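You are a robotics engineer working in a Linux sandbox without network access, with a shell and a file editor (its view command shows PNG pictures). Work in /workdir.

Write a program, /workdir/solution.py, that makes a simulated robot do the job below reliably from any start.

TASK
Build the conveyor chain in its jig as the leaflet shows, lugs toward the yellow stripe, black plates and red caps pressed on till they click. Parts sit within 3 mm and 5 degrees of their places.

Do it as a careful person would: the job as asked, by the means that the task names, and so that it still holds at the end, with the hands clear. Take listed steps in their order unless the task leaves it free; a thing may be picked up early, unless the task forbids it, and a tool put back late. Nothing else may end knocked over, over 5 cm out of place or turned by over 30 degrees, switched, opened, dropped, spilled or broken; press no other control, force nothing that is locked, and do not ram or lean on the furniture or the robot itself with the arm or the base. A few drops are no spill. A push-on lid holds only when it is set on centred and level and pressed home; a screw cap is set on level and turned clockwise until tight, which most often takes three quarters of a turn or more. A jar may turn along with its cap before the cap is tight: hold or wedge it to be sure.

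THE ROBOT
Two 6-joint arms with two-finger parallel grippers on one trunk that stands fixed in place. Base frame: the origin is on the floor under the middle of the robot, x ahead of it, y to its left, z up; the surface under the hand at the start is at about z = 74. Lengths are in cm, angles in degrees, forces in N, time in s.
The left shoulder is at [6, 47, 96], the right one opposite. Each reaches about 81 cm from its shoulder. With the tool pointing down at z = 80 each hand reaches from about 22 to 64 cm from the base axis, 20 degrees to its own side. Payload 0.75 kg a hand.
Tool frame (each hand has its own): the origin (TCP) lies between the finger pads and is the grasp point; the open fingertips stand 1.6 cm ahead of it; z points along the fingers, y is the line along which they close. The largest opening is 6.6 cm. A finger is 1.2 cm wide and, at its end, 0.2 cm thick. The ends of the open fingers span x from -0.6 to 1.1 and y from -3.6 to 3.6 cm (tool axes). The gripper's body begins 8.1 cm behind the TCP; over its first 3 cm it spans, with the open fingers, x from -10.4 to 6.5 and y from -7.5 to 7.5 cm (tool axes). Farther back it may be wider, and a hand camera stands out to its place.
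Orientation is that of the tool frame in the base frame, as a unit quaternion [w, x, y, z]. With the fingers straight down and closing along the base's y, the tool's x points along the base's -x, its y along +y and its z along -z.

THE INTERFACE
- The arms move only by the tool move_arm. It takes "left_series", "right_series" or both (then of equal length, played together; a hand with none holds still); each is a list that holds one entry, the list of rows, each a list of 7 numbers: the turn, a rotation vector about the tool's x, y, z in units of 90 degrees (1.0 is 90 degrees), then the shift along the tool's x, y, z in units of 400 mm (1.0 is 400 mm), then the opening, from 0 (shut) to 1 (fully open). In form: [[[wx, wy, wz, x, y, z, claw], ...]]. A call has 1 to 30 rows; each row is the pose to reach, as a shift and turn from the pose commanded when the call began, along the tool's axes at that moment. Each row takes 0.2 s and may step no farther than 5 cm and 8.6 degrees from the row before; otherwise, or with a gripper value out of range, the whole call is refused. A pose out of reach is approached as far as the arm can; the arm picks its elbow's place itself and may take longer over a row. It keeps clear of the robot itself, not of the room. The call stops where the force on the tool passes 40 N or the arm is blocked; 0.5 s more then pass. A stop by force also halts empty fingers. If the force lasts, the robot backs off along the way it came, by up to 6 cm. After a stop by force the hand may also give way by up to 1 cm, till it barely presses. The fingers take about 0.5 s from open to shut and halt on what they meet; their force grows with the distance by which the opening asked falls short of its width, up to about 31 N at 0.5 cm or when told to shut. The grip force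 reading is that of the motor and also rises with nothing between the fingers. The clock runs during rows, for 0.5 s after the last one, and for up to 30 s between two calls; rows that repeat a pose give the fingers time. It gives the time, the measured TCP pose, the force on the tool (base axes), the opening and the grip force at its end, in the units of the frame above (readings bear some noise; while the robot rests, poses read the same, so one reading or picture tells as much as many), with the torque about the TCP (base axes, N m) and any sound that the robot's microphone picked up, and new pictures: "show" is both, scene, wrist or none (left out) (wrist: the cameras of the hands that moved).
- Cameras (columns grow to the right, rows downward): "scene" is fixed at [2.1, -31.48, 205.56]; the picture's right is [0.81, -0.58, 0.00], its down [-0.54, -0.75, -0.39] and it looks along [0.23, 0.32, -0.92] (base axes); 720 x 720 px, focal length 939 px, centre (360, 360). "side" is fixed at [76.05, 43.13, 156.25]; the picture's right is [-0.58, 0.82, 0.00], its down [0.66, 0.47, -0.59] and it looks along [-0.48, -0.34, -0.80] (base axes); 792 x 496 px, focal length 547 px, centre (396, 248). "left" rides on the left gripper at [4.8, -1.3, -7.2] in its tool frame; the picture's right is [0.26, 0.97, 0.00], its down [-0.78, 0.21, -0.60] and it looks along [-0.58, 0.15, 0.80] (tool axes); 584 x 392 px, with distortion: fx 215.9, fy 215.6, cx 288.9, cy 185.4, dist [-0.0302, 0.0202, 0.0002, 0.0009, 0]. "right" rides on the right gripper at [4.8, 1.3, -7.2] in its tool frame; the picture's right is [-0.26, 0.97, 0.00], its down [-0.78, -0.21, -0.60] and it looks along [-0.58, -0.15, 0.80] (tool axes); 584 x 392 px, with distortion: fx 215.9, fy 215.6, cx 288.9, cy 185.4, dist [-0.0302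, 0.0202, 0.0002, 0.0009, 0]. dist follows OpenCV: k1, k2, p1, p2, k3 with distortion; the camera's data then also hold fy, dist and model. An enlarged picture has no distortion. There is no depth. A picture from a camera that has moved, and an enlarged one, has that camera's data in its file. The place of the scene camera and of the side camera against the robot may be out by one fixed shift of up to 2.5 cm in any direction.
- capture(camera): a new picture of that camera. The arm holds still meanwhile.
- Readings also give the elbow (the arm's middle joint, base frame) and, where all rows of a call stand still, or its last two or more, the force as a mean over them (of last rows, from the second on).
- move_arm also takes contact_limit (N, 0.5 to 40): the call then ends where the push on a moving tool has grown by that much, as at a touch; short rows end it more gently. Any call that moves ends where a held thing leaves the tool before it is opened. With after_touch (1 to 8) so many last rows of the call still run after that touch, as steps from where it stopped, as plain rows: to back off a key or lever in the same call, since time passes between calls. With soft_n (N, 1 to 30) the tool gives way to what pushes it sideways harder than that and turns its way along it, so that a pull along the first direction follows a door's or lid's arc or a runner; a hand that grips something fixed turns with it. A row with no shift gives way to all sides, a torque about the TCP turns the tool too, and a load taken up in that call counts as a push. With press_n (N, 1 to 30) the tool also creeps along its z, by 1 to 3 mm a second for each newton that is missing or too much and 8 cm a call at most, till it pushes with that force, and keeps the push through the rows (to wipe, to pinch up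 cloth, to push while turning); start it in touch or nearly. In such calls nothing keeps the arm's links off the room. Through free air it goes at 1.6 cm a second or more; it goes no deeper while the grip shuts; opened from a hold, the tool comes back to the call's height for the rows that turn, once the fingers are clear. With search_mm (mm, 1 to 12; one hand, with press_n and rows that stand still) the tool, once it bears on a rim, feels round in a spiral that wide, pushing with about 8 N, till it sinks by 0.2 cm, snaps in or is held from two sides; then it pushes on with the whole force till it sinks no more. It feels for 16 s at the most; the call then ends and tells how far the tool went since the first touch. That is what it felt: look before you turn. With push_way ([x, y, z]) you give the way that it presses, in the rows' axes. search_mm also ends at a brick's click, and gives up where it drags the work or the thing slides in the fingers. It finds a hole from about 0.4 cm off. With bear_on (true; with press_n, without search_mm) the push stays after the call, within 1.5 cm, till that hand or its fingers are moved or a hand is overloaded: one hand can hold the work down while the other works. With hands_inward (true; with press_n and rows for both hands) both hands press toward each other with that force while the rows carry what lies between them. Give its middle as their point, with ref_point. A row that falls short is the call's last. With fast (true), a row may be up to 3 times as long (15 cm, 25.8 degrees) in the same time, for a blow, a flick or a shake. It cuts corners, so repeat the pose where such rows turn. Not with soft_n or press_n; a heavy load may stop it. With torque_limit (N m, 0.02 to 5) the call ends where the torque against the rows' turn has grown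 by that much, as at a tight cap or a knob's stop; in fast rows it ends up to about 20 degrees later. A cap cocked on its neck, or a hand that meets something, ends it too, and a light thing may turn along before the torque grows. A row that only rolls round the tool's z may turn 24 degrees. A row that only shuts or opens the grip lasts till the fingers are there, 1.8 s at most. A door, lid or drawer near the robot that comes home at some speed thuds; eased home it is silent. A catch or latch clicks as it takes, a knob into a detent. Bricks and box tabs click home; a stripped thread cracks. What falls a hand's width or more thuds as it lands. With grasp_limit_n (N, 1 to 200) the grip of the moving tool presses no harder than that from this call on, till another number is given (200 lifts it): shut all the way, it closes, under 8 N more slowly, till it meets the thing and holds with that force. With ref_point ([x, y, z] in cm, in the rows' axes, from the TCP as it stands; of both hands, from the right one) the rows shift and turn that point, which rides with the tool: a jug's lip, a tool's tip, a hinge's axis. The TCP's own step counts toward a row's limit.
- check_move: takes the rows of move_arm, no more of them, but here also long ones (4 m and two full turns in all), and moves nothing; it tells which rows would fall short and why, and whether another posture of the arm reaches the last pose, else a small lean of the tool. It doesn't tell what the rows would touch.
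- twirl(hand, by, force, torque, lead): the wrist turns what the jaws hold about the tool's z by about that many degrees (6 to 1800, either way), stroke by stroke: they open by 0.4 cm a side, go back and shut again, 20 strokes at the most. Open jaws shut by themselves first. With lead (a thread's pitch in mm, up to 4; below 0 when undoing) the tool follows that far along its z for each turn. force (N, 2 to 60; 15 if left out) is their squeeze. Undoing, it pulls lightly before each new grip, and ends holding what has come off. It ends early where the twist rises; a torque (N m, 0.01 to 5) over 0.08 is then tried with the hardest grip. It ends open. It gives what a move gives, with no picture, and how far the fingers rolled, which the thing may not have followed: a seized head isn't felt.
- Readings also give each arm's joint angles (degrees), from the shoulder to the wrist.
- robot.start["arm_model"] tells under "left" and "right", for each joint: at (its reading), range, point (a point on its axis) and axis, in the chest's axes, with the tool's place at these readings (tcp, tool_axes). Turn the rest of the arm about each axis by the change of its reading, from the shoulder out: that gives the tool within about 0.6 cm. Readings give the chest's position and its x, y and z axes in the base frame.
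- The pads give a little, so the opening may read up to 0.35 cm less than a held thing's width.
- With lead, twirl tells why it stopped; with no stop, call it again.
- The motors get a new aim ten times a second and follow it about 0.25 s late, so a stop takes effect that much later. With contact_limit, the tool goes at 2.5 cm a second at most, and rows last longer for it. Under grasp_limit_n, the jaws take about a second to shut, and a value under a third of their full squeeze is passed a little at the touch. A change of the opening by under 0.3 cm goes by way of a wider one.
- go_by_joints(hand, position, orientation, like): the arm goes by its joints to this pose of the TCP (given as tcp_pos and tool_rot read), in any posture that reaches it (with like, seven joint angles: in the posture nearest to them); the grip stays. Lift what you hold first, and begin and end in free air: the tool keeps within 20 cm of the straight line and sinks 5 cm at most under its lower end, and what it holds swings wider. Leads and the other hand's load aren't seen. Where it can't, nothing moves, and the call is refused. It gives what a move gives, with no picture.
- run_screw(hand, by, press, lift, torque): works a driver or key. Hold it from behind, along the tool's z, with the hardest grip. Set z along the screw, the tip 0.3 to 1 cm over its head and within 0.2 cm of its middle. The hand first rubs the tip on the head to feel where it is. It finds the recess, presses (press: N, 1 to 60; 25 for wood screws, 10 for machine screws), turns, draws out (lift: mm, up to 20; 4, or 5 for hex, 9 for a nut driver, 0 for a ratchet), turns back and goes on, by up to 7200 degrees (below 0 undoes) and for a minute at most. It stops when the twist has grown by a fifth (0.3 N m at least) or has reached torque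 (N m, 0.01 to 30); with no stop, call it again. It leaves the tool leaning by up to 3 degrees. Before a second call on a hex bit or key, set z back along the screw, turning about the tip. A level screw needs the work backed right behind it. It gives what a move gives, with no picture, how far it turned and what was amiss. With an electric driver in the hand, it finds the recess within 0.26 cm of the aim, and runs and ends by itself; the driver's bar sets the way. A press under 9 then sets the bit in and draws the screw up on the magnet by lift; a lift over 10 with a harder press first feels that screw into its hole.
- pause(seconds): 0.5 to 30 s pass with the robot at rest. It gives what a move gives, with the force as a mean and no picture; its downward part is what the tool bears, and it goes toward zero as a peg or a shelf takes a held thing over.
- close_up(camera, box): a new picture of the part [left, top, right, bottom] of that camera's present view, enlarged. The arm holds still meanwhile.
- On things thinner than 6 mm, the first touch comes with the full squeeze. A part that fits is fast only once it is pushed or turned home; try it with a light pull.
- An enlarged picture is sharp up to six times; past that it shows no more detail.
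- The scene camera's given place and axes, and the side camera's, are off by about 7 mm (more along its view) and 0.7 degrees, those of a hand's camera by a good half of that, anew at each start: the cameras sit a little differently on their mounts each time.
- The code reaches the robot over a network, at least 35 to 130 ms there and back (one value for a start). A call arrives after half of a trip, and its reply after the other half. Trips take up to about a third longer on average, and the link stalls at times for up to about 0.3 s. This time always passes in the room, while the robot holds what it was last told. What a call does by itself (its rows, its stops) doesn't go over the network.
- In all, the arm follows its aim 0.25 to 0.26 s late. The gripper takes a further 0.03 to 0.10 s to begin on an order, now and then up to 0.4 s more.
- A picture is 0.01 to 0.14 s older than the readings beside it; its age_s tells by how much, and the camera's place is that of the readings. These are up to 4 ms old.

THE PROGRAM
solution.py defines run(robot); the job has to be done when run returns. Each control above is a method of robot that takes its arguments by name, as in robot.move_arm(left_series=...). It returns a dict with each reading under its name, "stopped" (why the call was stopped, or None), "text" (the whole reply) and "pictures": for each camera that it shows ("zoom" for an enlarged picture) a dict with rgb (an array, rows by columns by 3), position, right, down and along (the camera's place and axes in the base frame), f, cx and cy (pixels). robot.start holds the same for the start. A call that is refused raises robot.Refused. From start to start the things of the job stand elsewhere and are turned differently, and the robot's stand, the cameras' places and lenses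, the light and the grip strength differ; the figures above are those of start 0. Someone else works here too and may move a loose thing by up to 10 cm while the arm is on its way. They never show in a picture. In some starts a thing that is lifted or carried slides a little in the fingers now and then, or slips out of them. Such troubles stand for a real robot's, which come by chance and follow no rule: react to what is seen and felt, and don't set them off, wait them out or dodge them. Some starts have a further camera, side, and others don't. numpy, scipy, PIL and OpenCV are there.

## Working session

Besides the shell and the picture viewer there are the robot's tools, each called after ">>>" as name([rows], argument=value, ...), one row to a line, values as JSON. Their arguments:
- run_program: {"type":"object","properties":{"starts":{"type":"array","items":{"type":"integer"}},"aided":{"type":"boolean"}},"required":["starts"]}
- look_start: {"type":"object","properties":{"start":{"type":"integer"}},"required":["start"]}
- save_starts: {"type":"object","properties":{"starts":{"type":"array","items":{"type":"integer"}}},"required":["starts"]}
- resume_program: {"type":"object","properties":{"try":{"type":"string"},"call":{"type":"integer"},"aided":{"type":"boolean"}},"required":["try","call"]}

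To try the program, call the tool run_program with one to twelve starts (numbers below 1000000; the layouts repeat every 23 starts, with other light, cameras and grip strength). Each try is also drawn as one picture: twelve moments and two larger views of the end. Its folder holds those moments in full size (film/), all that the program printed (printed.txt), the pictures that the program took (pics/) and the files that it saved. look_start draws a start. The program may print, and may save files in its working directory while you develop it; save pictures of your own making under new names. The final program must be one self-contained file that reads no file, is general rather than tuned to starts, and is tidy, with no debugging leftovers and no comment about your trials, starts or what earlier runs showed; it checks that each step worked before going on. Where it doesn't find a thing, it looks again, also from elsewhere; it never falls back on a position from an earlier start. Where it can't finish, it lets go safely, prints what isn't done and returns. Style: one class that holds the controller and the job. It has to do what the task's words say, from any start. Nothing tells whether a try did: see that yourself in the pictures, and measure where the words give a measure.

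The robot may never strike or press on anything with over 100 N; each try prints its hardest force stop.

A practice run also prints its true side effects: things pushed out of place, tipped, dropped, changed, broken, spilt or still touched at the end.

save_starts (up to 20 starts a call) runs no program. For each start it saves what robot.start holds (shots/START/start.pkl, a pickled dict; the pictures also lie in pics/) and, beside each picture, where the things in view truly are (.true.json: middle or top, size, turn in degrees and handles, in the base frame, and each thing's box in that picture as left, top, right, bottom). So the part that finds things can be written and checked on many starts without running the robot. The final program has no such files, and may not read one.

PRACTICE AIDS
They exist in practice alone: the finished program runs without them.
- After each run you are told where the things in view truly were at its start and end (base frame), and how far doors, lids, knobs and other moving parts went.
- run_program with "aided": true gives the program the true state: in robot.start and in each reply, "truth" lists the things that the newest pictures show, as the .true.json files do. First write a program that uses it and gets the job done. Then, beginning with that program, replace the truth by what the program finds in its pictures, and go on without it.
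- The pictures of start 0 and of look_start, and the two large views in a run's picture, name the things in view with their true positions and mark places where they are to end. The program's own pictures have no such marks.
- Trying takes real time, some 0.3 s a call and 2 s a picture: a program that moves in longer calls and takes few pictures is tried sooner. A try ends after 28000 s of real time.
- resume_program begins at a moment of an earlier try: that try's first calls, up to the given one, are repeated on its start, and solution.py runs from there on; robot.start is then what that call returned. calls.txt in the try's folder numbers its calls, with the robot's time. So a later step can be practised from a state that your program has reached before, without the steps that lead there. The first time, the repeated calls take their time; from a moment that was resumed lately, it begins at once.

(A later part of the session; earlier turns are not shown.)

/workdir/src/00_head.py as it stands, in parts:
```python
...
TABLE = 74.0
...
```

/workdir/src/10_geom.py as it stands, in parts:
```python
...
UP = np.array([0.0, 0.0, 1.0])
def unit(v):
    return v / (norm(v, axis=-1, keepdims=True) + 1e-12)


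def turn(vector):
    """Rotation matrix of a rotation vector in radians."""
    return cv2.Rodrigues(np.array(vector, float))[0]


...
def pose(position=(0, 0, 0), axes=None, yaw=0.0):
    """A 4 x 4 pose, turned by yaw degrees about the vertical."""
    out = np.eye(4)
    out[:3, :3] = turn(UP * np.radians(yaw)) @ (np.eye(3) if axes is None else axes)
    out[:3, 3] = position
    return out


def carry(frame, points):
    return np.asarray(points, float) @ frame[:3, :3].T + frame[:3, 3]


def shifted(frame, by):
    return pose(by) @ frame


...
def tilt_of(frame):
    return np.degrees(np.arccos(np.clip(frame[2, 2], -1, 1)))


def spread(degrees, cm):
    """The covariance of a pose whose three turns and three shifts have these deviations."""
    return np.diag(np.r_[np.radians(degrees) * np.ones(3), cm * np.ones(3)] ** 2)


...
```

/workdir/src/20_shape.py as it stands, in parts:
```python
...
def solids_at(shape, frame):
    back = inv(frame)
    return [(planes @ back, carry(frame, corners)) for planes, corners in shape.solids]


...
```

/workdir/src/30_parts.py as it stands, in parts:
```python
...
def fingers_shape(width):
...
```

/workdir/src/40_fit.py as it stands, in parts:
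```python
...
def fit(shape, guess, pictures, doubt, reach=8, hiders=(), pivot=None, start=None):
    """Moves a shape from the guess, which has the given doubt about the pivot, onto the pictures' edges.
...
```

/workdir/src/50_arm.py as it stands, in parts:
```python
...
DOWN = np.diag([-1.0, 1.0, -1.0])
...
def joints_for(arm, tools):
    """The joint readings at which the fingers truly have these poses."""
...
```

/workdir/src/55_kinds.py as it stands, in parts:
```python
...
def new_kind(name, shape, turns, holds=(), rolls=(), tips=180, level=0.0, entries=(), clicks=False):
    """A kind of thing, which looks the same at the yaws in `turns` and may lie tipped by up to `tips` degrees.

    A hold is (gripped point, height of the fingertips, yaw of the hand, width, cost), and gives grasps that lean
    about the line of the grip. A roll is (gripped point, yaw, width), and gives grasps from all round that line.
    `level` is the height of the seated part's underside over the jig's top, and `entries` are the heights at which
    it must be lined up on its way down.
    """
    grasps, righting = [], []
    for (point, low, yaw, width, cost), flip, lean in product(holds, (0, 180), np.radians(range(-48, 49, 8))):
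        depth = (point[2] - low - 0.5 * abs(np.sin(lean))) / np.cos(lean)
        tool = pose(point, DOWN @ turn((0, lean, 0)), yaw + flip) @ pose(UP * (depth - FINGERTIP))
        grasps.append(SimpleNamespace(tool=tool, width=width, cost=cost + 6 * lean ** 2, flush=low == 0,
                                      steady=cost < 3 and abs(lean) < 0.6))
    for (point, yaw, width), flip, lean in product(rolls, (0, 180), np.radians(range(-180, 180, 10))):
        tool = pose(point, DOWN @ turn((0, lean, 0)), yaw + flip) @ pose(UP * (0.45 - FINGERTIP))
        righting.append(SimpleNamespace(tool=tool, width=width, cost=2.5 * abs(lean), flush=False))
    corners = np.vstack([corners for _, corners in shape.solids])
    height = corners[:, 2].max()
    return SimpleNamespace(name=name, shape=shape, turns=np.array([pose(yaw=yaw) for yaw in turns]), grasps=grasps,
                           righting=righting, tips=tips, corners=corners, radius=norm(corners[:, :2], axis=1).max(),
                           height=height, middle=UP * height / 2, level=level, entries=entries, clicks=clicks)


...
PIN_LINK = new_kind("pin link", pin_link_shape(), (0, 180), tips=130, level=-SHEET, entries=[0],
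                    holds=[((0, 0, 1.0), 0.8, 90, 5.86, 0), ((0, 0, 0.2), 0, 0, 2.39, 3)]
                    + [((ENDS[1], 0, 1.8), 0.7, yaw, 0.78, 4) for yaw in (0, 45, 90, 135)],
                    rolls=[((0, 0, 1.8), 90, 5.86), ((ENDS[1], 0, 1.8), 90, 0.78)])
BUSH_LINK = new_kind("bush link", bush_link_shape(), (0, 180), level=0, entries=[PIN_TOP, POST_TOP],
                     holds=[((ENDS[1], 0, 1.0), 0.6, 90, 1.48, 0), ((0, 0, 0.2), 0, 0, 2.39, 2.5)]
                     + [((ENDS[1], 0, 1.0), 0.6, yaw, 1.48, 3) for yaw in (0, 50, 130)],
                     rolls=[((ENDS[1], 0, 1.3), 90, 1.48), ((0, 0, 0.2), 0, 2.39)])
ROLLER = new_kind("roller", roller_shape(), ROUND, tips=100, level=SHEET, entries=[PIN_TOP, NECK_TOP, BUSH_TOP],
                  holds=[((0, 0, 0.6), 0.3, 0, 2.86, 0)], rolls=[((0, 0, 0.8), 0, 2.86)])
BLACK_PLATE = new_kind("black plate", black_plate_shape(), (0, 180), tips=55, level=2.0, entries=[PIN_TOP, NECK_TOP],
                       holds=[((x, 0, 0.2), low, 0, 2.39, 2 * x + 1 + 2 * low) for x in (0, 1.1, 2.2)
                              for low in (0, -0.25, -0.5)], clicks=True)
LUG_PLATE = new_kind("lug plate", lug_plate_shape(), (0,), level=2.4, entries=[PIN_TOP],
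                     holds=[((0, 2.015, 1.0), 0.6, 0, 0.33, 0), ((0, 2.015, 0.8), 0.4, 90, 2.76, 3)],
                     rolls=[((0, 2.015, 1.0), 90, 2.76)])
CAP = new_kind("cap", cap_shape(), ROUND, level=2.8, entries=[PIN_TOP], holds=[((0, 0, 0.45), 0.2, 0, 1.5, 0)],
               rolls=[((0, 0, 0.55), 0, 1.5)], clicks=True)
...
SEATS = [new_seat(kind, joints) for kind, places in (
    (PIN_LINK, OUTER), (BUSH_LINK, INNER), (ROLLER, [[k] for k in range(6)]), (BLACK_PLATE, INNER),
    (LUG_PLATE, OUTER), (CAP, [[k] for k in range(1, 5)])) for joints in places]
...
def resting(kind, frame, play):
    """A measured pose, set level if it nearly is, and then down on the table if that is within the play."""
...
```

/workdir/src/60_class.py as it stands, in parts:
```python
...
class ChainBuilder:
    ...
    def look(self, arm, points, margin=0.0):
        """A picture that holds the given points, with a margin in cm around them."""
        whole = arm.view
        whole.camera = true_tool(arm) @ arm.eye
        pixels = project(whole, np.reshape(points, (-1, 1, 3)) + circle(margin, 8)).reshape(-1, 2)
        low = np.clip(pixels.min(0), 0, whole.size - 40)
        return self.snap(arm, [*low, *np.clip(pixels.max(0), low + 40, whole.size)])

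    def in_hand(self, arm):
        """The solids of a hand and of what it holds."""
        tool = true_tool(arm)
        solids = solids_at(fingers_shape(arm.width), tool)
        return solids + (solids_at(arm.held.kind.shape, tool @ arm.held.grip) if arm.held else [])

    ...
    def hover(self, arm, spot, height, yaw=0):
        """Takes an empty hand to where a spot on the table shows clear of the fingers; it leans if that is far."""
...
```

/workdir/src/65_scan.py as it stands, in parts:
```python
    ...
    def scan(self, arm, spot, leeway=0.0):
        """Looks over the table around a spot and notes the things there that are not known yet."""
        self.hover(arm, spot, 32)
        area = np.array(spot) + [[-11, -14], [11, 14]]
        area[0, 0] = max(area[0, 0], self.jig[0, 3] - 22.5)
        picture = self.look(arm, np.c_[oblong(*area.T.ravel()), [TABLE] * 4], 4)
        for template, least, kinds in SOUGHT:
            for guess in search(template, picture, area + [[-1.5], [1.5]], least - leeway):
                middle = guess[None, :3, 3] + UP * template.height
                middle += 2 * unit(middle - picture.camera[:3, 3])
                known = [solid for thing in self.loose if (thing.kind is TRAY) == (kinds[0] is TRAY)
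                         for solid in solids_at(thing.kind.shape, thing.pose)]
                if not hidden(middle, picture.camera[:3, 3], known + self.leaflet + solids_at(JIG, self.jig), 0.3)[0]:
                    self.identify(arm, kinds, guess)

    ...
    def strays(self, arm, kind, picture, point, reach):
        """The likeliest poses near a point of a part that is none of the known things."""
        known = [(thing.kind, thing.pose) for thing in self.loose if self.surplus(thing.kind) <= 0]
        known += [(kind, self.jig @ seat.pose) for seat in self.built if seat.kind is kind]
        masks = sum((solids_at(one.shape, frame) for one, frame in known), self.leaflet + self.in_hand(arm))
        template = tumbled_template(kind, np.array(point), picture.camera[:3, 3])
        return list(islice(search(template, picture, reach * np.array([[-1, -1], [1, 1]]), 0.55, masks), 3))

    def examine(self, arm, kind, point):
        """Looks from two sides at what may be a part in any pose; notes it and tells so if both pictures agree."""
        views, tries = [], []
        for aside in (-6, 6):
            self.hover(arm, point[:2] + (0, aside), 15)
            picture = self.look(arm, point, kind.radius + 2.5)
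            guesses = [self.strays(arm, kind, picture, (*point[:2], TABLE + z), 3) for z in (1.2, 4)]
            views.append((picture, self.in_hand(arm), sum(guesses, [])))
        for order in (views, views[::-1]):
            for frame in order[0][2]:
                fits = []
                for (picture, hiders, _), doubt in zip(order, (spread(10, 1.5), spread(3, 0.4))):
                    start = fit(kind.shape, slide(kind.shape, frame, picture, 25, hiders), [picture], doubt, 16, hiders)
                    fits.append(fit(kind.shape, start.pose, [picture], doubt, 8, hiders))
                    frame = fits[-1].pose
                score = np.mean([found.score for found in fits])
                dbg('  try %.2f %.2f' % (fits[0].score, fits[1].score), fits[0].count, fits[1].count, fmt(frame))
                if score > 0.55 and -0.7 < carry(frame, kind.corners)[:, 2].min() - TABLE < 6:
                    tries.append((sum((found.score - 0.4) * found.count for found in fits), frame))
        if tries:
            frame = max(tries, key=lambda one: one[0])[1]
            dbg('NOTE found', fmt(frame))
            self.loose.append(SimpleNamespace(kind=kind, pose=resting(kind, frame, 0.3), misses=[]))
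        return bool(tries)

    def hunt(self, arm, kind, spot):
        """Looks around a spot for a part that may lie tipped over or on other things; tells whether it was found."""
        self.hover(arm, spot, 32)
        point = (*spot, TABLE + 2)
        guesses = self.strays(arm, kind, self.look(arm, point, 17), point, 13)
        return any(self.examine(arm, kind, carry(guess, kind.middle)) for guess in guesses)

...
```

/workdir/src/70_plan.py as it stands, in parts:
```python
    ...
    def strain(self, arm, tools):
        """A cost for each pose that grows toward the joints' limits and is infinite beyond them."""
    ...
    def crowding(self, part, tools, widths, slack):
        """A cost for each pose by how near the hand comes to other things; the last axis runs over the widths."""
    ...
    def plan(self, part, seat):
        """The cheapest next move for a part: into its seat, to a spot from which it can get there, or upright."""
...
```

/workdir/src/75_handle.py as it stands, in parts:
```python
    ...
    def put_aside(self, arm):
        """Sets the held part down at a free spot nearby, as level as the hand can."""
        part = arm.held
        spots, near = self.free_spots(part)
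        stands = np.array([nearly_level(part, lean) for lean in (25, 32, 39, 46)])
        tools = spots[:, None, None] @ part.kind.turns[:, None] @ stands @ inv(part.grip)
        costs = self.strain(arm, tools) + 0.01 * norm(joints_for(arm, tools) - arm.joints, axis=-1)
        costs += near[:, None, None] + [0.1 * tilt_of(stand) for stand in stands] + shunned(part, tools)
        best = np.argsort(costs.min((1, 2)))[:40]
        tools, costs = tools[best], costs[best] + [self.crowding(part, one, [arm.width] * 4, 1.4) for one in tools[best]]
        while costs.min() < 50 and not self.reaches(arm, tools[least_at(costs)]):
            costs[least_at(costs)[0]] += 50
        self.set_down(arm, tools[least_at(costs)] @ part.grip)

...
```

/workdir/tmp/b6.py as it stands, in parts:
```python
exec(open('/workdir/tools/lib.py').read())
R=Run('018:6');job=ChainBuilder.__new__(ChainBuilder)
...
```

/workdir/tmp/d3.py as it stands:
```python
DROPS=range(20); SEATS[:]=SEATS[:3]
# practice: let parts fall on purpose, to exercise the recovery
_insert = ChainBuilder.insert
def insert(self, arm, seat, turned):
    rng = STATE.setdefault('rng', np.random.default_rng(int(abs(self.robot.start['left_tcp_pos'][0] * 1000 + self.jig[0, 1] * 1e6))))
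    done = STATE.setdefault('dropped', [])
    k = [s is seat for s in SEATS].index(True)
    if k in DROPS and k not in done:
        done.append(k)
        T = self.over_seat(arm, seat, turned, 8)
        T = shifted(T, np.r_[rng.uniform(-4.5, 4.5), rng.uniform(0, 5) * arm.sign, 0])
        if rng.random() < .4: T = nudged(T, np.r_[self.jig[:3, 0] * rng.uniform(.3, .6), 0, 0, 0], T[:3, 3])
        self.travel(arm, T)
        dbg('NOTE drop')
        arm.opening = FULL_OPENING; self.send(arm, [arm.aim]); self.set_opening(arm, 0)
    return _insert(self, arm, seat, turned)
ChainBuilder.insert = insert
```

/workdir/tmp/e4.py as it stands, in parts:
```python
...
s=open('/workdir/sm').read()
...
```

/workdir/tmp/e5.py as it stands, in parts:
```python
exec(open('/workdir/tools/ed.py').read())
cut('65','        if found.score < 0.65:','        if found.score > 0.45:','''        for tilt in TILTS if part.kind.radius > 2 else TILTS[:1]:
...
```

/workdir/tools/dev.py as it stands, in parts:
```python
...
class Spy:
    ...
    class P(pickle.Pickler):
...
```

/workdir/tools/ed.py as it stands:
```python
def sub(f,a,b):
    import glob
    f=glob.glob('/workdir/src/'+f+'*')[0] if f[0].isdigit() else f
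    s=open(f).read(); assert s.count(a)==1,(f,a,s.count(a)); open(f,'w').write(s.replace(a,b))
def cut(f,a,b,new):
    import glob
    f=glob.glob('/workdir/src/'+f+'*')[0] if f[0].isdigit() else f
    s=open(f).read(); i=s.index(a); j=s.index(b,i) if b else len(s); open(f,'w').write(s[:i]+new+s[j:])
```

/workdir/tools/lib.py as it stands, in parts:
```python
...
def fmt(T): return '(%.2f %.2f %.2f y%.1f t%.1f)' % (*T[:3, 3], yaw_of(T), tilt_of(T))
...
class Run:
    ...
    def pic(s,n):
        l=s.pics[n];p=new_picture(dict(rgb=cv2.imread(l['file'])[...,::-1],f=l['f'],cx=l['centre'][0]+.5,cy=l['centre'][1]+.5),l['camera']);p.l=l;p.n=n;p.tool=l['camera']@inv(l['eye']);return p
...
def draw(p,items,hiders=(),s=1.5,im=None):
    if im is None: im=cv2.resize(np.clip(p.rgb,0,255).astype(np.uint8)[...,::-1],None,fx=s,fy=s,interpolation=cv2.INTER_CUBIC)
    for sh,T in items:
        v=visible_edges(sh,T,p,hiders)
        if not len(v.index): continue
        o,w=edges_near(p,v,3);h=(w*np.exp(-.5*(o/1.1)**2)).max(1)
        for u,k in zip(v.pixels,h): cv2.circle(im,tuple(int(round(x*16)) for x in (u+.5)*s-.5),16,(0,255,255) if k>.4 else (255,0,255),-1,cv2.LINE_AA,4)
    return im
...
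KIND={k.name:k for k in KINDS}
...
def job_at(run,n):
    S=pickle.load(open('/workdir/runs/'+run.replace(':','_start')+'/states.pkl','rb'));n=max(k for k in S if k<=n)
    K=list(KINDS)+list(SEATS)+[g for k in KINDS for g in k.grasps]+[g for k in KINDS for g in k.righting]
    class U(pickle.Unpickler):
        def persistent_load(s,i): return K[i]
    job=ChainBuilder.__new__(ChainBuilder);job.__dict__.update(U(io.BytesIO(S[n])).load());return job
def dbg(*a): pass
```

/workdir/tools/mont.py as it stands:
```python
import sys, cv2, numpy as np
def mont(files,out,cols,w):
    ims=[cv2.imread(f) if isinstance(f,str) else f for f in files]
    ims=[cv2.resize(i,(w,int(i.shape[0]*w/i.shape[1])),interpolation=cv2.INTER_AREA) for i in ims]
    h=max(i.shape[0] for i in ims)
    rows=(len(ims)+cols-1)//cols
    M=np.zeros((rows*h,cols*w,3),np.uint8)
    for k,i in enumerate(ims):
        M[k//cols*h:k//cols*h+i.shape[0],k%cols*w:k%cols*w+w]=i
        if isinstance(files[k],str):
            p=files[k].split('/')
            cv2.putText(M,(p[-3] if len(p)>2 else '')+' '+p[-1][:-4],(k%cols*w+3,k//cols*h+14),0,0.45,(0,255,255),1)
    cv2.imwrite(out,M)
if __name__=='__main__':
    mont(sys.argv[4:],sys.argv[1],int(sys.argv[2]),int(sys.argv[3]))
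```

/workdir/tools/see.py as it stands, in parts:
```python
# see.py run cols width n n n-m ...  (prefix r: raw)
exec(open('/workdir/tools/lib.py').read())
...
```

```bash
cd /workdir && cat > tmp/e.py <<'E'
exec(open('/workdir/tools/ed.py').read())
sub('65','middle = guess[None, :3, 3] + UP * template.height','middle = carry(template.plane, [(*guess[:2, 3], 0)])')
sub('75','''        tools, costs = tools[best], costs[best] + [self.crowding(part, one, [arm.width] * 4, 1.4) for one in tools[best]]
''','''        tools, costs = tools[best], costs[best]
        costs += [self.crowding(part, some, [arm.width] * len(stands), 1.4) for some in tools]
''')
E
python3 tmp/e.py; cat > tmp/t.py <<'E'
exec(open('/workdir/tools/lib.py').read())
job=job_at('020:9',146);job.reaches=lambda *a:True
job.set_down=lambda arm,goal:print('   down',fmt(goal),fmt(goal@inv(arm.held.grip)@pose(axes=DOWN)))
for kind,roll in ((PIN_LINK,102),(BUSH_LINK,106),(BUSH_LINK,180),(ROLLER,90),(CAP,90),(CAP,180),(LUG_PLATE,153),(LUG_PLATE,-90),(PIN_LINK,0),(BLACK_PLATE,0)):
  for yaw in (30,250):
    T=pose((30,25,74),turn((np.radians(roll),0,0)),yaw);T[2,3]+=74-carry(T,kind.corners)[:,2].min()
    part=SimpleNamespace(kind=kind,pose=T,misses=[]);job.loose=[t for t in job.loose if norm(t.pose[:2,3]-(30,25))>9]
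    t0=time.time();p=job.plan(part,next(s for s in SEATS if s.kind is kind));tool=T@p.turn@p.grasp.tool
    print(kind.name,roll,'%.1f'%p.cost,p.arm.side,fmt(tool@pose(axes=DOWN)),p.grasp.width,p.seats,'%.1fs'%(time.time()-t0),end='')
    part.grip=inv(tool)@T@p.turn;p.arm.held=part;p.arm.width=p.grasp.width;p.arm.joints=joints_for(p.arm,tool);job.put_aside(p.arm)
E
python3 tmp/t.py; ./mk tmp/d3.py
```

```text
pin link 102 4.3 left (28.80 22.00 76.00 y-60.0 t12.0) 0.78 False 0.3s   down (47.33 26.33 74.83 y180.0 t44.0) (44.79 25.91 76.92 y-90.0 t46.0)
pin link 102 5.3 left (28.50 25.55 76.01 y-20.0 t8.0) 5.86 False 0.3s   down (47.33 26.33 75.13 y180.0 t71.0) (47.33 25.36 76.60 y90.0 t39.0)
bush link 106 4.1 left (28.68 22.21 75.93 y-60.0 t26.0) 1.48 False 0.3s   down (47.33 26.33 74.67 y150.0 t34.0) (45.18 27.69 76.54 y-120.0 t46.0)
bush link 106 5.5 left (29.77 27.79 76.05 y-20.0 t4.0) 1.48 False 0.3s   down (47.33 23.33 75.13 y150.0 t71.0) (44.88 24.17 76.44 y60.0 t39.0)
bush link 180 6.6 left (30.64 25.37 77.02 y30.0 t40.0) 2.39 False 0.3s   down (47.33 26.33 77.75 y-120.0 t94.0) (47.02 25.79 78.53 y60.0 t46.0)
bush link 180 6.5 left (30.25 25.69 77.02 y70.0 t40.0) 2.39 False 0.3s   down (47.33 26.33 77.75 y90.0 t94.0) (47.33 26.96 78.53 y-90.0 t46.0)
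roller 90 3.6 left (30.54 23.72 76.41 y-54.3 t31.5) 2.86 False 0.9s   down (47.33 26.33 74.25 y-100.0 t14.0) (47.44 26.96 75.83 y-100.0 t46.0)
roller 90 4.8 left (29.18 25.09 76.56 y-20.0 t10.0) 2.86 False 0.9s   down (47.33 23.33 75.05 y-100.0 t51.0) (47.35 23.43 76.45 y80.0 t39.0)
cap 90 4.2 left (30.63 24.28 75.81 y-63.6 t22.3) 1.5 False 0.6s   down (47.33 26.33 74.31 y-100.0 t24.0) (47.44 26.93 75.61 y-100.0 t46.0)
cap 90 4.8 left (29.41 25.00 75.88 y-20.0 t10.0) 1.5 False 0.6s   down (47.33 23.33 74.58 y-100.0 t51.0) (47.38 23.63 75.82 y80.0 t39.0)
cap 180 8.2 left (30.13 24.85 75.59 y-50.0 t10.0) 1.5 False 0.7s   down (47.33 26.33 75.19 y80.0 t124.0) (47.40 26.70 75.68 y-100.0 t46.0)
cap 180 8.2 left (30.13 24.85 75.59 y-50.0 t10.0) 1.5 False 0.6s   down (47.33 26.33 75.19 y80.0 t124.0) (47.40 26.70 75.68 y-100.0 t46.0)
lug plate 153 6.5 left (31.25 22.83 76.07 y-60.0 t13.0) 2.76 False 0.1s   down (47.33 26.33 75.22 y-0.0 t94.0) (47.33 26.02 77.95 y-90.0 t46.0)
lug plate 153 7.6 left (28.02 25.72 76.09 y-20.0 t7.0) 2.76 False 0.1s   down (47.33 26.33 75.25 y-0.0 t114.0) (47.33 25.43 77.48 y90.0 t46.0)
lug plate -90 10.4 left (29.50 25.87 75.32 y-60.0 t0.0) 2.76 False 0.1s   down (29.33 26.33 75.69 y-0.0 t51.0) (29.33 27.65 75.65 y-90.0 t39.0)
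lug plate -90 10.3 left (30.94 24.66 75.32 y-20.0 t0.0) 2.76 False 0.1s   down (47.33 23.33 75.51 y180.0 t44.0) (47.33 22.02 75.63 y-90.0 t46.0)
pin link 0 4.7 left (30.10 24.82 76.45 y-60.0 t8.0) 5.86 True 2.7s   down (47.33 26.33 74.00 y-150.0 t0.0) (47.44 26.16 76.45 y-60.0 t8.0)
pin link 0 4.7 left (30.19 24.93 76.45 y-20.0 t8.0) 5.86 True 2.8s   down (47.33 26.33 74.00 y-90.0 t0.0) (47.54 26.33 76.45 y-0.0 t8.0)
black plate 0 1.8 left (30.18 25.10 75.65 y30.0 t8.0) 2.39 True 0.5s   down (47.33 26.33 74.00 y60.0 t0.0) (47.44 26.51 75.65 y60.0 t8.0)
black plate 0 2.0 left (29.93 24.81 75.65 y-110.0 t8.0) 2.39 True 0.5s   down (47.33 26.33 74.00 y-90.0 t0.0) (47.33 26.13 75.65 y-90.0 t8.0)
```

```bash
cd /workdir && cat > tmp/t2.py <<'E'
exec(open('/workdir/tools/lib.py').read())
job=job_at('020:9',146);job.loose=[]
for kind,roll in ((PIN_LINK,102),(CAP,180),(LUG_PLATE,153)):
    T=pose((30,35,74),turn((np.radians(roll),0,0)),30);T[2,3]+=74-carry(T,kind.corners)[:,2].min()
    part=SimpleNamespace(kind=kind,pose=T,misses=[])
    G=kind.righting[:72];tools=T@kind.turns[:,None]@np.array([g.tool for g in G])
    c=job.crowding(part,tools,[g.width for g in G],1.6);s=job.strain(job.arms[0],tools)
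    for i,g in enumerate(G):
        if tools[0,i,2,2]<-.6 and g.cost<2.5*np.radians(roll): print(kind.name,i,'%.1f c%.1f s%.1f'%(g.cost,c[0,i],s[0,i]),fmt(tools[0,i]@pose(axes=DOWN)),joints_for(job.arms[0],tools[0,i]).round())
E
python3 tmp/t2.py
```

```text
pin link 23 2.2 c5.7 s1.8 (31.33 32.69 75.58 y120.0 t52.0) [ -40.   55.   92.   17.   81. -167.]
pin link 24 2.6 c0.8 s1.6 (31.27 32.81 75.73 y120.0 t42.0) [ -39.   49.   99.   16.   71. -166.]
pin link 25 3.1 c0.0 s1.3 (31.19 32.95 75.85 y120.0 t32.0) [ -37.   43.  106.   14.   60. -164.]
pin link 26 3.5 c0.0 s0.9 (31.10 33.10 75.94 y120.0 t22.0) [ -34.   37.  113.   13.   49. -161.]
pin link 27 3.9 c0.0 s0.5 (31.00 33.27 76.00 y120.0 t12.0) [ -31.   32.  120.    9.   37. -157.]
pin link 28 4.4 c0.0 s0.8 (30.90 33.44 76.02 y120.0 t2.0) [ -28.   28.  127.    2.   25. -147.]
pin link 44 4.4 c0.0 s0.8 (30.90 33.44 76.02 y-60.0 t2.0) [-28.  28. 126.   3.  26.  32.]
pin link 45 3.9 c0.0 s0.2 (31.00 33.27 76.00 y-60.0 t12.0) [-32.  32. 119.  10.  37.  23.]
pin link 46 3.5 c0.0 s0.0 (31.10 33.10 75.94 y-60.0 t22.0) [-35.  37. 112.  13.  49.  18.]
pin link 47 3.1 c4.3 s0.0 (31.19 32.95 75.85 y-60.0 t32.0) [-37.  43. 105.  14.  60.  15.]
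pin link 48 2.6 c13.9 s0.1 (31.27 32.81 75.73 y-60.0 t42.0) [-39.  50.  98.  16.  71.  14.]
pin link 49 2.2 c37.1 s0.1 (31.33 32.69 75.58 y-60.0 t52.0) [-40.  56.  91.  17.  81.  13.]
cap 1 7.4 c14.1 sinf (29.83 34.90 75.59 y-150.0 t10.0) [-33.  26. 135.  34.  15.  88.]
cap 2 7.0 c42.4 s1.8 (29.66 34.80 75.54 y-150.0 t20.0) [-41.  27. 138.  71.  19.  43.]
cap 3 6.5 c54.0 s0.6 (29.50 34.71 75.46 y-150.0 t30.0) [-49.  31. 139.  87.  28.  19.]
cap 4 6.1 c59.1 s0.5 (29.36 34.63 75.34 y-150.0 t40.0) [-58.  37. 139.  90.  39.   6.]
cap 5 5.7 c56.5 s0.6 (29.24 34.56 75.20 y-150.0 t50.0) [-65.  45. 137.  89.  49.  -2.]
cap 31 5.7 c3.0 s1.8 (30.76 35.44 75.20 y-150.0 t50.0) [ -4.  51. 103. -26.  71. 167.]
cap 32 6.1 c2.8 s1.4 (30.64 35.37 75.34 y-150.0 t40.0) [ -7.  45. 109. -25.  61. 165.]
cap 33 6.5 c2.2 s0.9 (30.50 35.29 75.46 y-150.0 t30.0) [-10.  39. 115. -23.  51. 162.]
cap 34 7.0 c1.2 s0.5 (30.34 35.20 75.54 y-150.0 t20.0) [-14.  34. 121. -20.  40. 156.]
cap 35 7.4 c0.3 s0.4 (30.17 35.10 75.59 y-150.0 t10.0) [-19.  30. 126. -14.  30. 147.]
cap 37 7.4 c0.3 s0.4 (30.17 35.10 75.59 y30.0 t10.0) [-18.  30. 125. -14.  30. -33.]
cap 38 7.0 c1.2 s0.1 (30.34 35.20 75.54 y30.0 t20.0) [-13.  34. 120. -20.  41. -23.]
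cap 39 6.5 c2.2 s0.0 (30.50 35.29 75.46 y30.0 t30.0) [ -9.  40. 114. -23.  51. -18.]
cap 40 6.1 c2.8 s0.0 (30.64 35.37 75.34 y30.0 t40.0) [ -6.  46. 108. -25.  61. -15.]
cap 41 5.7 c17.7 s0.1 (30.76 35.44 75.20 y30.0 t50.0) [ -4.  52. 102. -26.  71. -13.]
cap 67 5.7 c20.4 sinf (29.24 34.56 75.20 y30.0 t50.0) [-64.  44. 138.  89.  49. 179.]
cap 68 6.1 c12.4 sinf (29.36 34.63 75.34 y30.0 t40.0) [ -57.   37.  139.   90.   39. -173.]
cap 69 6.5 c7.5 s0.7 (29.50 34.71 75.46 y30.0 t30.0) [ -48.   31.  139.   86.   28. -159.]
cap 70 7.0 c2.7 s1.8 (29.66 34.80 75.54 y30.0 t20.0) [ -40.   27.  138.   70.   19. -134.]
cap 71 7.4 c0.3 sinf (29.83 34.90 75.59 y30.0 t10.0) [-32.  26. 135.  33.  15. -90.]
lug plate 28 4.4 c9.3 s1.8 (31.58 32.26 75.64 y120.0 t53.0) [ -40.   56.   90.   17.   83. -167.]
lug plate 29 4.8 c1.1 s1.6 (31.52 32.37 75.79 y120.0 t43.0) [ -39.   50.   97.   16.   73. -166.]
lug plate 30 5.2 c0.0 s1.3 (31.44 32.51 75.91 y120.0 t33.0) [ -37.   43.  104.   14.   62. -165.]
lug plate 31 5.7 c0.0 s0.9 (31.35 32.66 76.01 y120.0 t23.0) [ -35.   38.  112.   13.   51. -162.]
lug plate 32 6.1 c0.0 s0.5 (31.25 32.83 76.07 y120.0 t13.0) [ -32.   32.  119.   10.   39. -157.]
lug plate 33 6.5 c0.0 s0.6 (31.15 33.00 76.10 y120.0 t3.0) [ -29.   28.  125.    3.   27. -149.]
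lug plate 39 6.5 c0.0 s0.6 (31.15 33.00 76.10 y-60.0 t3.0) [-29.  29. 125.   4.  27.  31.]
lug plate 40 6.1 c0.0 s0.1 (31.25 32.83 76.07 y-60.0 t13.0) [-33.  33. 118.  10.  39.  22.]
lug plate 41 5.7 c0.0 s0.0 (31.35 32.66 76.01 y-60.0 t23.0) [-35.  38. 111.  13.  51.  18.]
lug plate 42 5.2 c7.7 s0.0 (31.44 32.51 75.91 y-60.0 t33.0) [-38.  44. 103.  14.  62.  15.]
lug plate 43 4.8 c15.7 s0.1 (31.52 32.37 75.79 y-60.0 t43.0) [-39.  51.  96.  15.  73.  14.]
lug plate 44 4.4 c40.8 s0.2 (31.58 32.26 75.64 y-60.0 t53.0) [-40.  57.  89.  17.  83.  13.]
```

```bash
cd /workdir && sed -i 's/pose(UP \* (0.45 - FINGERTIP))/pose(UP * (0.3 - FINGERTIP))/; s/cost=2.5 \* abs(lean)/cost=4 * abs(lean)/' src/55_kinds.py && ./mk tmp/d3.py
```

```text
(no output)
```

>>> run_program(starts=[25], aided=true)

```text
start 25: the program ran to its end; ended at 479 s after 333 calls; force stops 0; side effects: none; picture: runs/023_start25/film.png
truly, at the start (base frame, cm): pin link middle [54.3, 5.6, 76.1], turned -150.0 degrees; lug plate middle [46.2, -18.5, 75.4], turned 32.0 degrees; pin link middle [34.6, 13.9, 76.1], turned -75.0 degrees; lug plate middle [30.4, -9.3, 75.0], turned 2.0 degrees; bush link middle [36.1, 49.2, 75.2], turned -91.0 degrees; bush link middle [35.4, 39.5, 75.2], turned -122.0 degrees; bush link middle [28.2, 46.8, 75.2], turned -67.0 degrees; white chain roller middle [35.8, 1.1, 74.8], turned 161.0 degrees; white chain roller middle [26.1, 13.8, 74.8], turned -144.0 degrees; white chain roller middle [32.9, -25.6, 74.8], turned 37.0 degrees; white chain roller middle [23.8, 26.1, 74.8], turned -81.0 degrees; white chain roller middle [26.1, 19.4, 74.8], turned 144.0 degrees; white chain roller middle [62.0, -23.4, 74.8], turned 86.0 degrees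; red pin cap middle [40.5, -30.3, 74.6], turned 157.0 degrees; red pin cap middle [26.0, -0.3, 74.6], turned -45.0 degrees; red pin cap middle [50.4, 0.1, 74.6], turned -152.0 degrees
truly, at the end (base frame, cm): pin link middle [42.2, 14.8, 77.7], turned -90.0 degrees; lug plate middle [46.2, -18.5, 75.4], turned 32.0 degrees; pin link middle [42.2, 4.6, 77.7], turned -90.0 degrees; lug plate middle [30.4, -9.3, 75.0], turned 2.0 degrees; bush link middle [26.8, 20.6, 75.2], turned -1.0 degrees; bush link middle [42.2, 19.8, 77.2], turned -90.0 degrees; bush link middle [28.2, 46.8, 75.2], turned -67.0 degrees; white chain roller middle [35.8, 1.1, 74.8], turned 161.0 degrees; white chain roller middle [26.1, 13.8, 74.8], turned -144.0 degrees; white chain roller middle [32.9, -25.6, 74.8], turned 37.0 degrees; white chain roller middle [23.8, 26.1, 74.8], turned -81.0 degrees; white chain roller middle [24.3, 18.0, 74.8], turned 122.0 degrees; white chain roller middle [62.0, -23.4, 74.8], turned 86.0 degrees; red pin cap middle [40.5, -30.3, 74.6], turned 157.0 degrees; red pin cap middle [26.0, -0.3, 74.6], turned -45.0 degrees; red pin cap middle [50.4, 0.1, 74.6], turned -152.0 degrees
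built 3 calls 333 sim 479 real 573 cpu 88
```

```bash
cd /workdir && ./sm 023
```

```text
start25: [2363242] | P1 l104 {116 drop} !118:P slipped out of fingers! {133 found (54.02 21.04 75.30 y-37.8 t102.2)} l133 ok | P3 l170> {183 found (54.02 21.08 75.27 y-37.6 t102.4)} l183> {207 found (53.55 14.50 73.98 y-0.2 t0.3)} l207 {218 drop} !220:P slipped out of fingers! {231 found (42.56 7.96 75.98 y-90.7 t0.0)} ok l234 ok | B0 l271 {285 drop} !287:B slipped out of fingers! ok ok l299 ok
```

```bash
cd /workdir && W=120 ./lg 023:25 170 183 'miss|examine<|land' | head -30; python3 tools/see.py 023:25 4 450 r124 127-129 173 r196 r198-200 r291-293
```

```text
[170] fit jig locate<shows<check_seat s=0.71 n=419 (41.66 11.33 76.01 y-90.6 t0.1) <0.0 0.1 0.0 | -0.01 -0.00 0.01>
[170] fit pin link shows<check_seat<step s=0.80 n=218 (41.74 16.42 75.63 y-90.5 t0.4) <-0.0 -0.3 0.2 | 0.02 0.01 0.03>
[170] SEATED pin link [1, 2] 0.80 218 
[170] PLAN pin link [3, 4] left cost 6.0 (54.02 21.04 75.30 y-37.8 t102.2) tool (52.52 19.10 76.02 y52.0 t32.2) w 5.86 1
[171] l swing<travel<approach 23 (49.37 17.68 86.44 y-23.9 t25.1) lag [ 0.3 0.1 -0.1 0.1 -0.1 -0.2] F [-5.5, 5.8, 0.7] w
[172] l swing<travel<approach 11 (52.55 19.15 83.21 y52.4 t31.9) lag [-0.1 0.3 0.8 0.4 -0.7 -0.2] F [1.3, -0.2, 2.2] w 6
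[173] fit pin link sight<approach<advance s=0.44 n=187 (54.20 21.07 75.24 y-37.7 t103.4) <0.6 -1.3 0.1 | 0.18 0.03 -0.05
[173] fit pin link sight<approach<advance s=0.48 n=199 (54.41 21.39 75.02 y-36.1 t92.1) <-8.1 8.3 2.3 | 0.09 0.23 -0.49>
[173] fit pin link sight<approach<advance s=0.49 n=199 (54.42 21.40 75.00 y-36.0 t91.8) <-0.1 0.3 0.1 | 0.01 0.02 -0.03>
[173] fit pin link sight<approach<advance s=0.48 n=199 (54.41 21.39 75.02 y-36.2 t92.0) <-8.5 7.4 5.5 | -0.05 0.36 -0.47
[173] fit pin link sight<approach<advance s=0.48 n=199 (54.42 21.41 74.99 y-36.0 t91.8) <-0.0 0.3 0.2 | 0.01 0.02 -0.03>
[173] fit pin link sight<approach<advance s=0.48 n=199 (54.41 21.39 75.02 y-36.0 t92.0) <-7.6 9.1 -0.9 | 0.23 0.10 -0.52
[173] fit pin link sight<approach<advance s=0.48 n=199 (54.42 21.41 74.99 y-35.9 t91.8) <-0.1 0.2 0.1 | 0.01 0.02 -0.03>
[173] fit pin link sight<approach<advance s=0.39 n=195 (54.72 21.21 74.96 y-43.9 t92.3) <-12.9 1.4 6.8 | 0.04 0.66 -0.30
[173] fit pin link sight<approach<advance s=0.40 n=197 (54.73 21.23 74.93 y-43.4 t91.9) <0.1 0.6 0.4 | 0.01 0.03 -0.04>
[173] fit pin link sight<approach<advance s=0.48 n=197 (54.43 21.42 74.98 y-35.3 t92.0) <-6.1 9.3 -9.7 | 0.63 0.22 -0.34
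[173] fit pin link sight<approach<advance s=0.48 n=199 (54.42 21.41 74.99 y-35.9 t91.8) <-0.5 -0.4 -0.6 | -0.00 -0.01 0.
[173] fit pin link sight<approach<advance s=0.50 n=198 (54.45 21.41 74.98 y-37.8 t91.9) <0.8 -0.3 0.8 | 0.08 0.39 -0.46>
[173] fit pin link sight<approach<advance s=0.51 n=198 (54.44 21.38 75.01 y-38.2 t92.0) <-0.3 -0.5 -0.5 | -0.01 -0.02 0.
[173] fit pin link sight<approach<advance s=0.44 n=195 (54.39 21.33 76.07 y-34.8 t122.5) <6.2 -1.1 3.4 | -0.09 -0.08 0.3
[173] fit pin link sight<approach<advance s=0.45 n=195 (54.35 21.28 76.14 y-33.0 t122.6) <1.3 1.6 1.7 | -0.04 -0.04 0.06
[174] l swing<travel<hover 10 (47.25 22.18 105.98 y0.3 t3.6) lag [ 0.1 -1.5 0.3 -0.2 -0.3 0.5] F [1.1, -1.2, -2.5] w 6.5
[176] l swing<travel<hover 6 (51.16 14.09 89.31 y0.2 t3.8) lag [-0.2 0.1 0.7 0.1 -1.5 -0.2] F [-7.4, 5.7, -0.8] w 6.59
[178] l swing<travel<hover 4 (52.18 25.87 88.85 y0.4 t0.2) lag [-0.3 -1.5 0.2 0.1 -0.1 0.1] F [8.6, -3.6, -0.8] w 6.59
[179] try 0.47 0.35 254 217 (54.20 21.42 76.67 y-37.4 t123.7)
[179] try 0.42 0.10 180 231 (54.17 19.88 72.72 y-29.4 t131.9)
[179] try 0.38 0.10 181 210 (53.89 20.31 72.34 y-59.0 t126.9)
[179] try 0.47 0.31 255 215 (54.42 21.25 76.48 y-37.3 t123.1)
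[179] try 0.37 0.18 181 219 (53.46 19.60 75.35 y-30.8 t141.6)
[179] try 0.17 0.15 257 157 (50.11 22.30 78.30 y2.2 t120.0)
```

View /workdir/tmp/a.jpg

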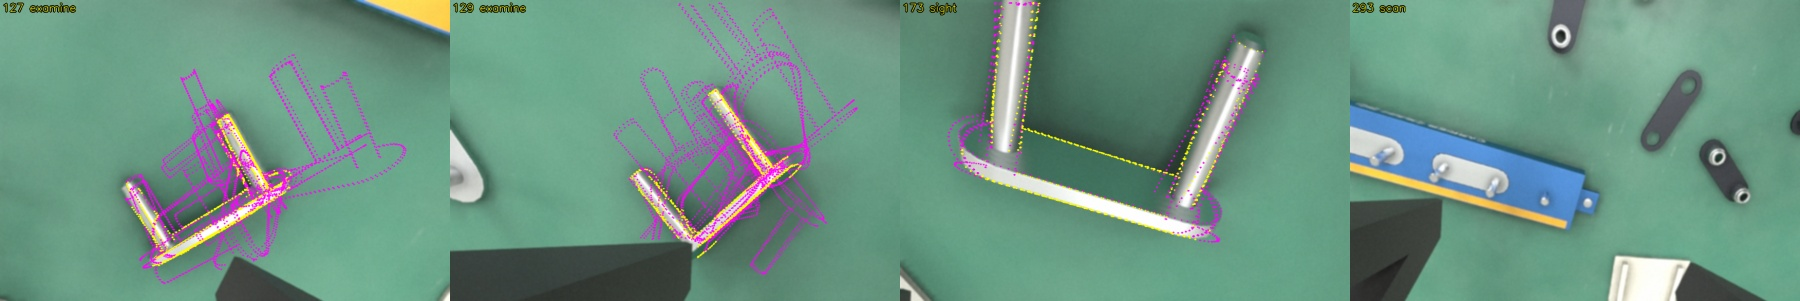

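```bash
cd /workdir && cat > tools/tries.py <<'E'
import sys,re,glob
for d in sorted(glob.glob('/workdir/runs/'+sys.argv[1].replace(':','_start')+'*')):
    G={};kind=''
    for l in open(d+'/log.txt'):
        m=re.match(r'\[(\d+)\] +fit (.*?) examine',l)
        if m: kind=m[2]
        m=re.match(r'\[(\d+)\] +try (\S+) (\S+) (\d+) (\d+) \((\S+) (\S+) (\S+) y(\S+) t(\S+)\)',l)
        if m: G.setdefault((int(m[1]),kind),[]).append([float(x) for x in m.groups()[1:]])
    for (n,kind),T in G.items():
        T.sort(key=lambda t:-(t[0]+t[1]));out=[]
        for t in T:
            if all(abs(t[4]-o[4])+abs(t[5]-o[5])+abs(t[8]-o[8])/10>1 for o in out): out.append(t)
        print(d.split('start')[1],n,kind[:5],' | '.join('%.2f %.2f n%d (%.0f %.0f %.1f t%.0f)'%(t[0],t[1],t[2]+t[3],*t[4:7],t[8]) for t in out[:2]))
E
python3 tools/tries.py 023
```

```text
25 129 pin l 0.63 0.56 n431 (55 22 74.0 t91) | 0.62 0.33 n473 (54 21 76.2 t106)
25 133 pin l 0.54 0.71 n499 (54 21 75.3 t102) | 0.58 0.60 n442 (55 21 75.0 t106)
25 179 pin l 0.60 0.54 n467 (55 22 74.0 t91) | 0.47 0.35 n471 (54 21 76.7 t124)
25 183 pin l 0.40 0.72 n501 (54 21 75.3 t102) | 0.57 0.31 n460 (55 21 74.0 t97)
25 207 pin l 0.79 0.87 n254 (54 14 74.0 t171) | 0.79 0.81 n407 (54 14 74.0 t0)
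25 231 pin l 0.76 0.83 n437 (42 8 76.1 t0) | 0.67 0.82 n264 (43 8 76.2 t165)
```

```bash
cd /workdir && cat > tmp/e.py <<'E'
exec(open('/workdir/tools/ed.py').read())
s=open('/workdir/src/40_fit.py').read().rstrip('\n')
open('/workdir/src/40_fit.py','w').write(s+'''


def fit_in_both(shape, guess, pictures, hiders):
    """Fits a shape to the first of two pictures, takes its distance from the second, and gives the fit to each."""
    frame = fit(shape, guess, pictures[:1], spread(10, 1), 16, hiders[0]).pose
    ray = unit(frame[:3, 3] - pictures[0].camera[:3, 3])
    starts = [shifted(frame, ray * step) for step in np.arange(-3, 3.1, 0.75)]
    fits = [fit(shape, start, pictures, spread(6, 0.5), 14, sum(hiders, [])) for start in starts]
    frame = fit(shape, max(fits, key=lambda one: one.score).pose, pictures, spread(6, 0.5), 10, sum(hiders, [])).pose
    return [fit(shape, frame, [picture], spread(0.5, 0.06), 6, some) for picture, some in zip(pictures, hiders)]


''')
cut('65','    def examine','    def hunt','''    def examine(self, arm, kind, point):
        """Looks from two sides at what may be a part in any pose; notes it and tells so if both pictures agree."""
        pictures, hiders, guesses = [], [], []
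        for aside in (-5, 5):
            self.hover(arm, point[:2] + (2, aside), 15)
            pictures.append(self.look(arm, point, kind.radius + 2.5))
            hiders.append(self.in_hand(arm))
            guesses.append(sum((self.strays(arm, kind, pictures[-1], (*point[:2], TABLE + z), 3) for z in (1, 4)), []))
        best, frame = 0, None
        for way, some in zip((1, -1), guesses):
            for guess in some:
                fits = fit_in_both(kind.shape, guess, pictures[::way], hiders[::way])
                worth = min((found.score - 0.4) * found.count for found in fits)
                lowest = carry(fits[0].pose, kind.corners)[:, 2].min()
                dbg('  try %.2f %.2f' % (fits[0].score, fits[1].score), fits[0].count, fits[1].count, fmt(fits[0].pose))
                if worth > best and -0.7 < lowest - TABLE < 6 and tilt_of(fits[0].pose) < kind.tips + 10:
                    best, frame = worth, fits[0].pose
        if best:
            dbg('NOTE found', fmt(frame))
            self.loose.append(SimpleNamespace(kind=kind, pose=resting(kind, frame, 0.3), misses=[]))
        return best > 0

''')
E
python3 tmp/e.py; cat > tools/exam.py <<'E'
# exam.py RUN:start n kind : redo examine on the pictures n-2, n
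exec(open('/workdir/tools/lib.py').read())
def exam(r,n,show=3):
    global dbg
    R=Run(r);job=job_at(r,n);arm=next(a for a in job.arms if a.side==R.pics[n]['side']);arm.held=None
    kind=KIND[R.fits(n)[0]['name']];N=[k for k in R.pics if k<=n][-2:];P=[R.pic(k) for k in N];cur=[]
    rays=[(p.camera[:3,3],unit(p.camera[:3,:3]@np.r_[p.size/2-p.centre,p.f])) for p in P]
    A=[np.eye(3)-np.outer(d,d) for _,d in rays];point=np.linalg.solve(sum(A),sum(a@e for a,(e,_) in zip(A,rays)))
    job.loose=[t for t in job.loose if t.kind is not kind]
    job.hover=lambda *a:cur.append(P[len(cur)]);job.look=lambda *a:cur[-1];job.in_hand=lambda a:solids_at(fingers_shape(6.6),cur[-1].tool)
    out=[];dbg=lambda *a:out.append(' '.join(map(str,a)));t0=time.time();job.examine(arm,kind,point)
    print(r,n,kind.name,'%.0fs'%(time.time()-t0),*sorted(out)[::-1][:show])
if __name__=='__main__':
    for a in sys.argv[1:]:
        if ':' in a: r=a
        else: exam(r,int(a))
E
python3 tools/exam.py 023:25 129 133 179 183 207 231
```

```text
023:25 129 pin link 7s   try 0.62 0.26 226 205 (54.32 20.69 74.30 y-38.0 t94.6)   try 0.50 0.31 203 220 (54.54 21.16 75.77 y-29.2 t109.2)   try 0.46 0.08 180 195 (53.15 21.60 77.16 y-42.7 t88.3)
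023:25 133 pin link 8s   try 0.52 0.20 262 204 (53.66 20.94 74.48 y-36.2 t88.5)   try 0.52 0.19 159 219 (54.64 21.31 74.95 y-45.3 t116.2)   try 0.47 0.28 254 213 (54.58 21.07 74.98 y-38.8 t126.2)
023:25 179 pin link 7s   try 0.57 0.23 252 204 (54.20 20.72 74.43 y-37.7 t91.8)   try 0.50 0.13 194 206 (53.80 21.21 75.57 y-37.9 t83.6)   try 0.39 0.16 202 244 (54.81 21.71 74.23 y-32.0 t113.4)
023:25 183 pin link 7s   try 0.59 0.14 257 205 (54.42 20.21 72.74 y-38.2 t87.6)   try 0.47 0.26 254 236 (54.55 21.08 75.02 y-37.4 t125.6)   try 0.44 0.11 238 202 (53.75 21.27 74.86 y-38.4 t102.4)
023:25 207 pin link 7s NOTE found (53.74 14.43 73.98 y0.0 t0.4)   try 0.77 0.79 221 187 (53.74 14.43 73.98 y0.0 t0.4)   try 0.76 0.64 139 155 (53.59 14.46 74.25 y0.3 t177.1)
023:25 231 pin link 7s NOTE found (42.56 7.96 75.99 y-90.7 t0.0)   try 0.82 0.76 219 218 (42.51 7.99 76.05 y-90.6 t0.2)   try 0.78 0.54 141 118 (42.52 7.97 76.32 y88.9 t164.6)
```

```bash
cd /workdir && cat > tmp/t.py <<'E'
exec(open('/workdir/tools/lib.py').read())
R=Run('023:25');ims=[]
T=[t for t in job_at('023:25',170).loose if t.kind is PIN_LINK][0].pose
for n in (131,133,173):
    p=R.pic(n);ims.append(draw(p,[(PIN_LINK.shape,T)]))
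mont(ims,'tmp/a.jpg',3,620)
E
python3 tmp/t.py
```

```text
(no output)
```

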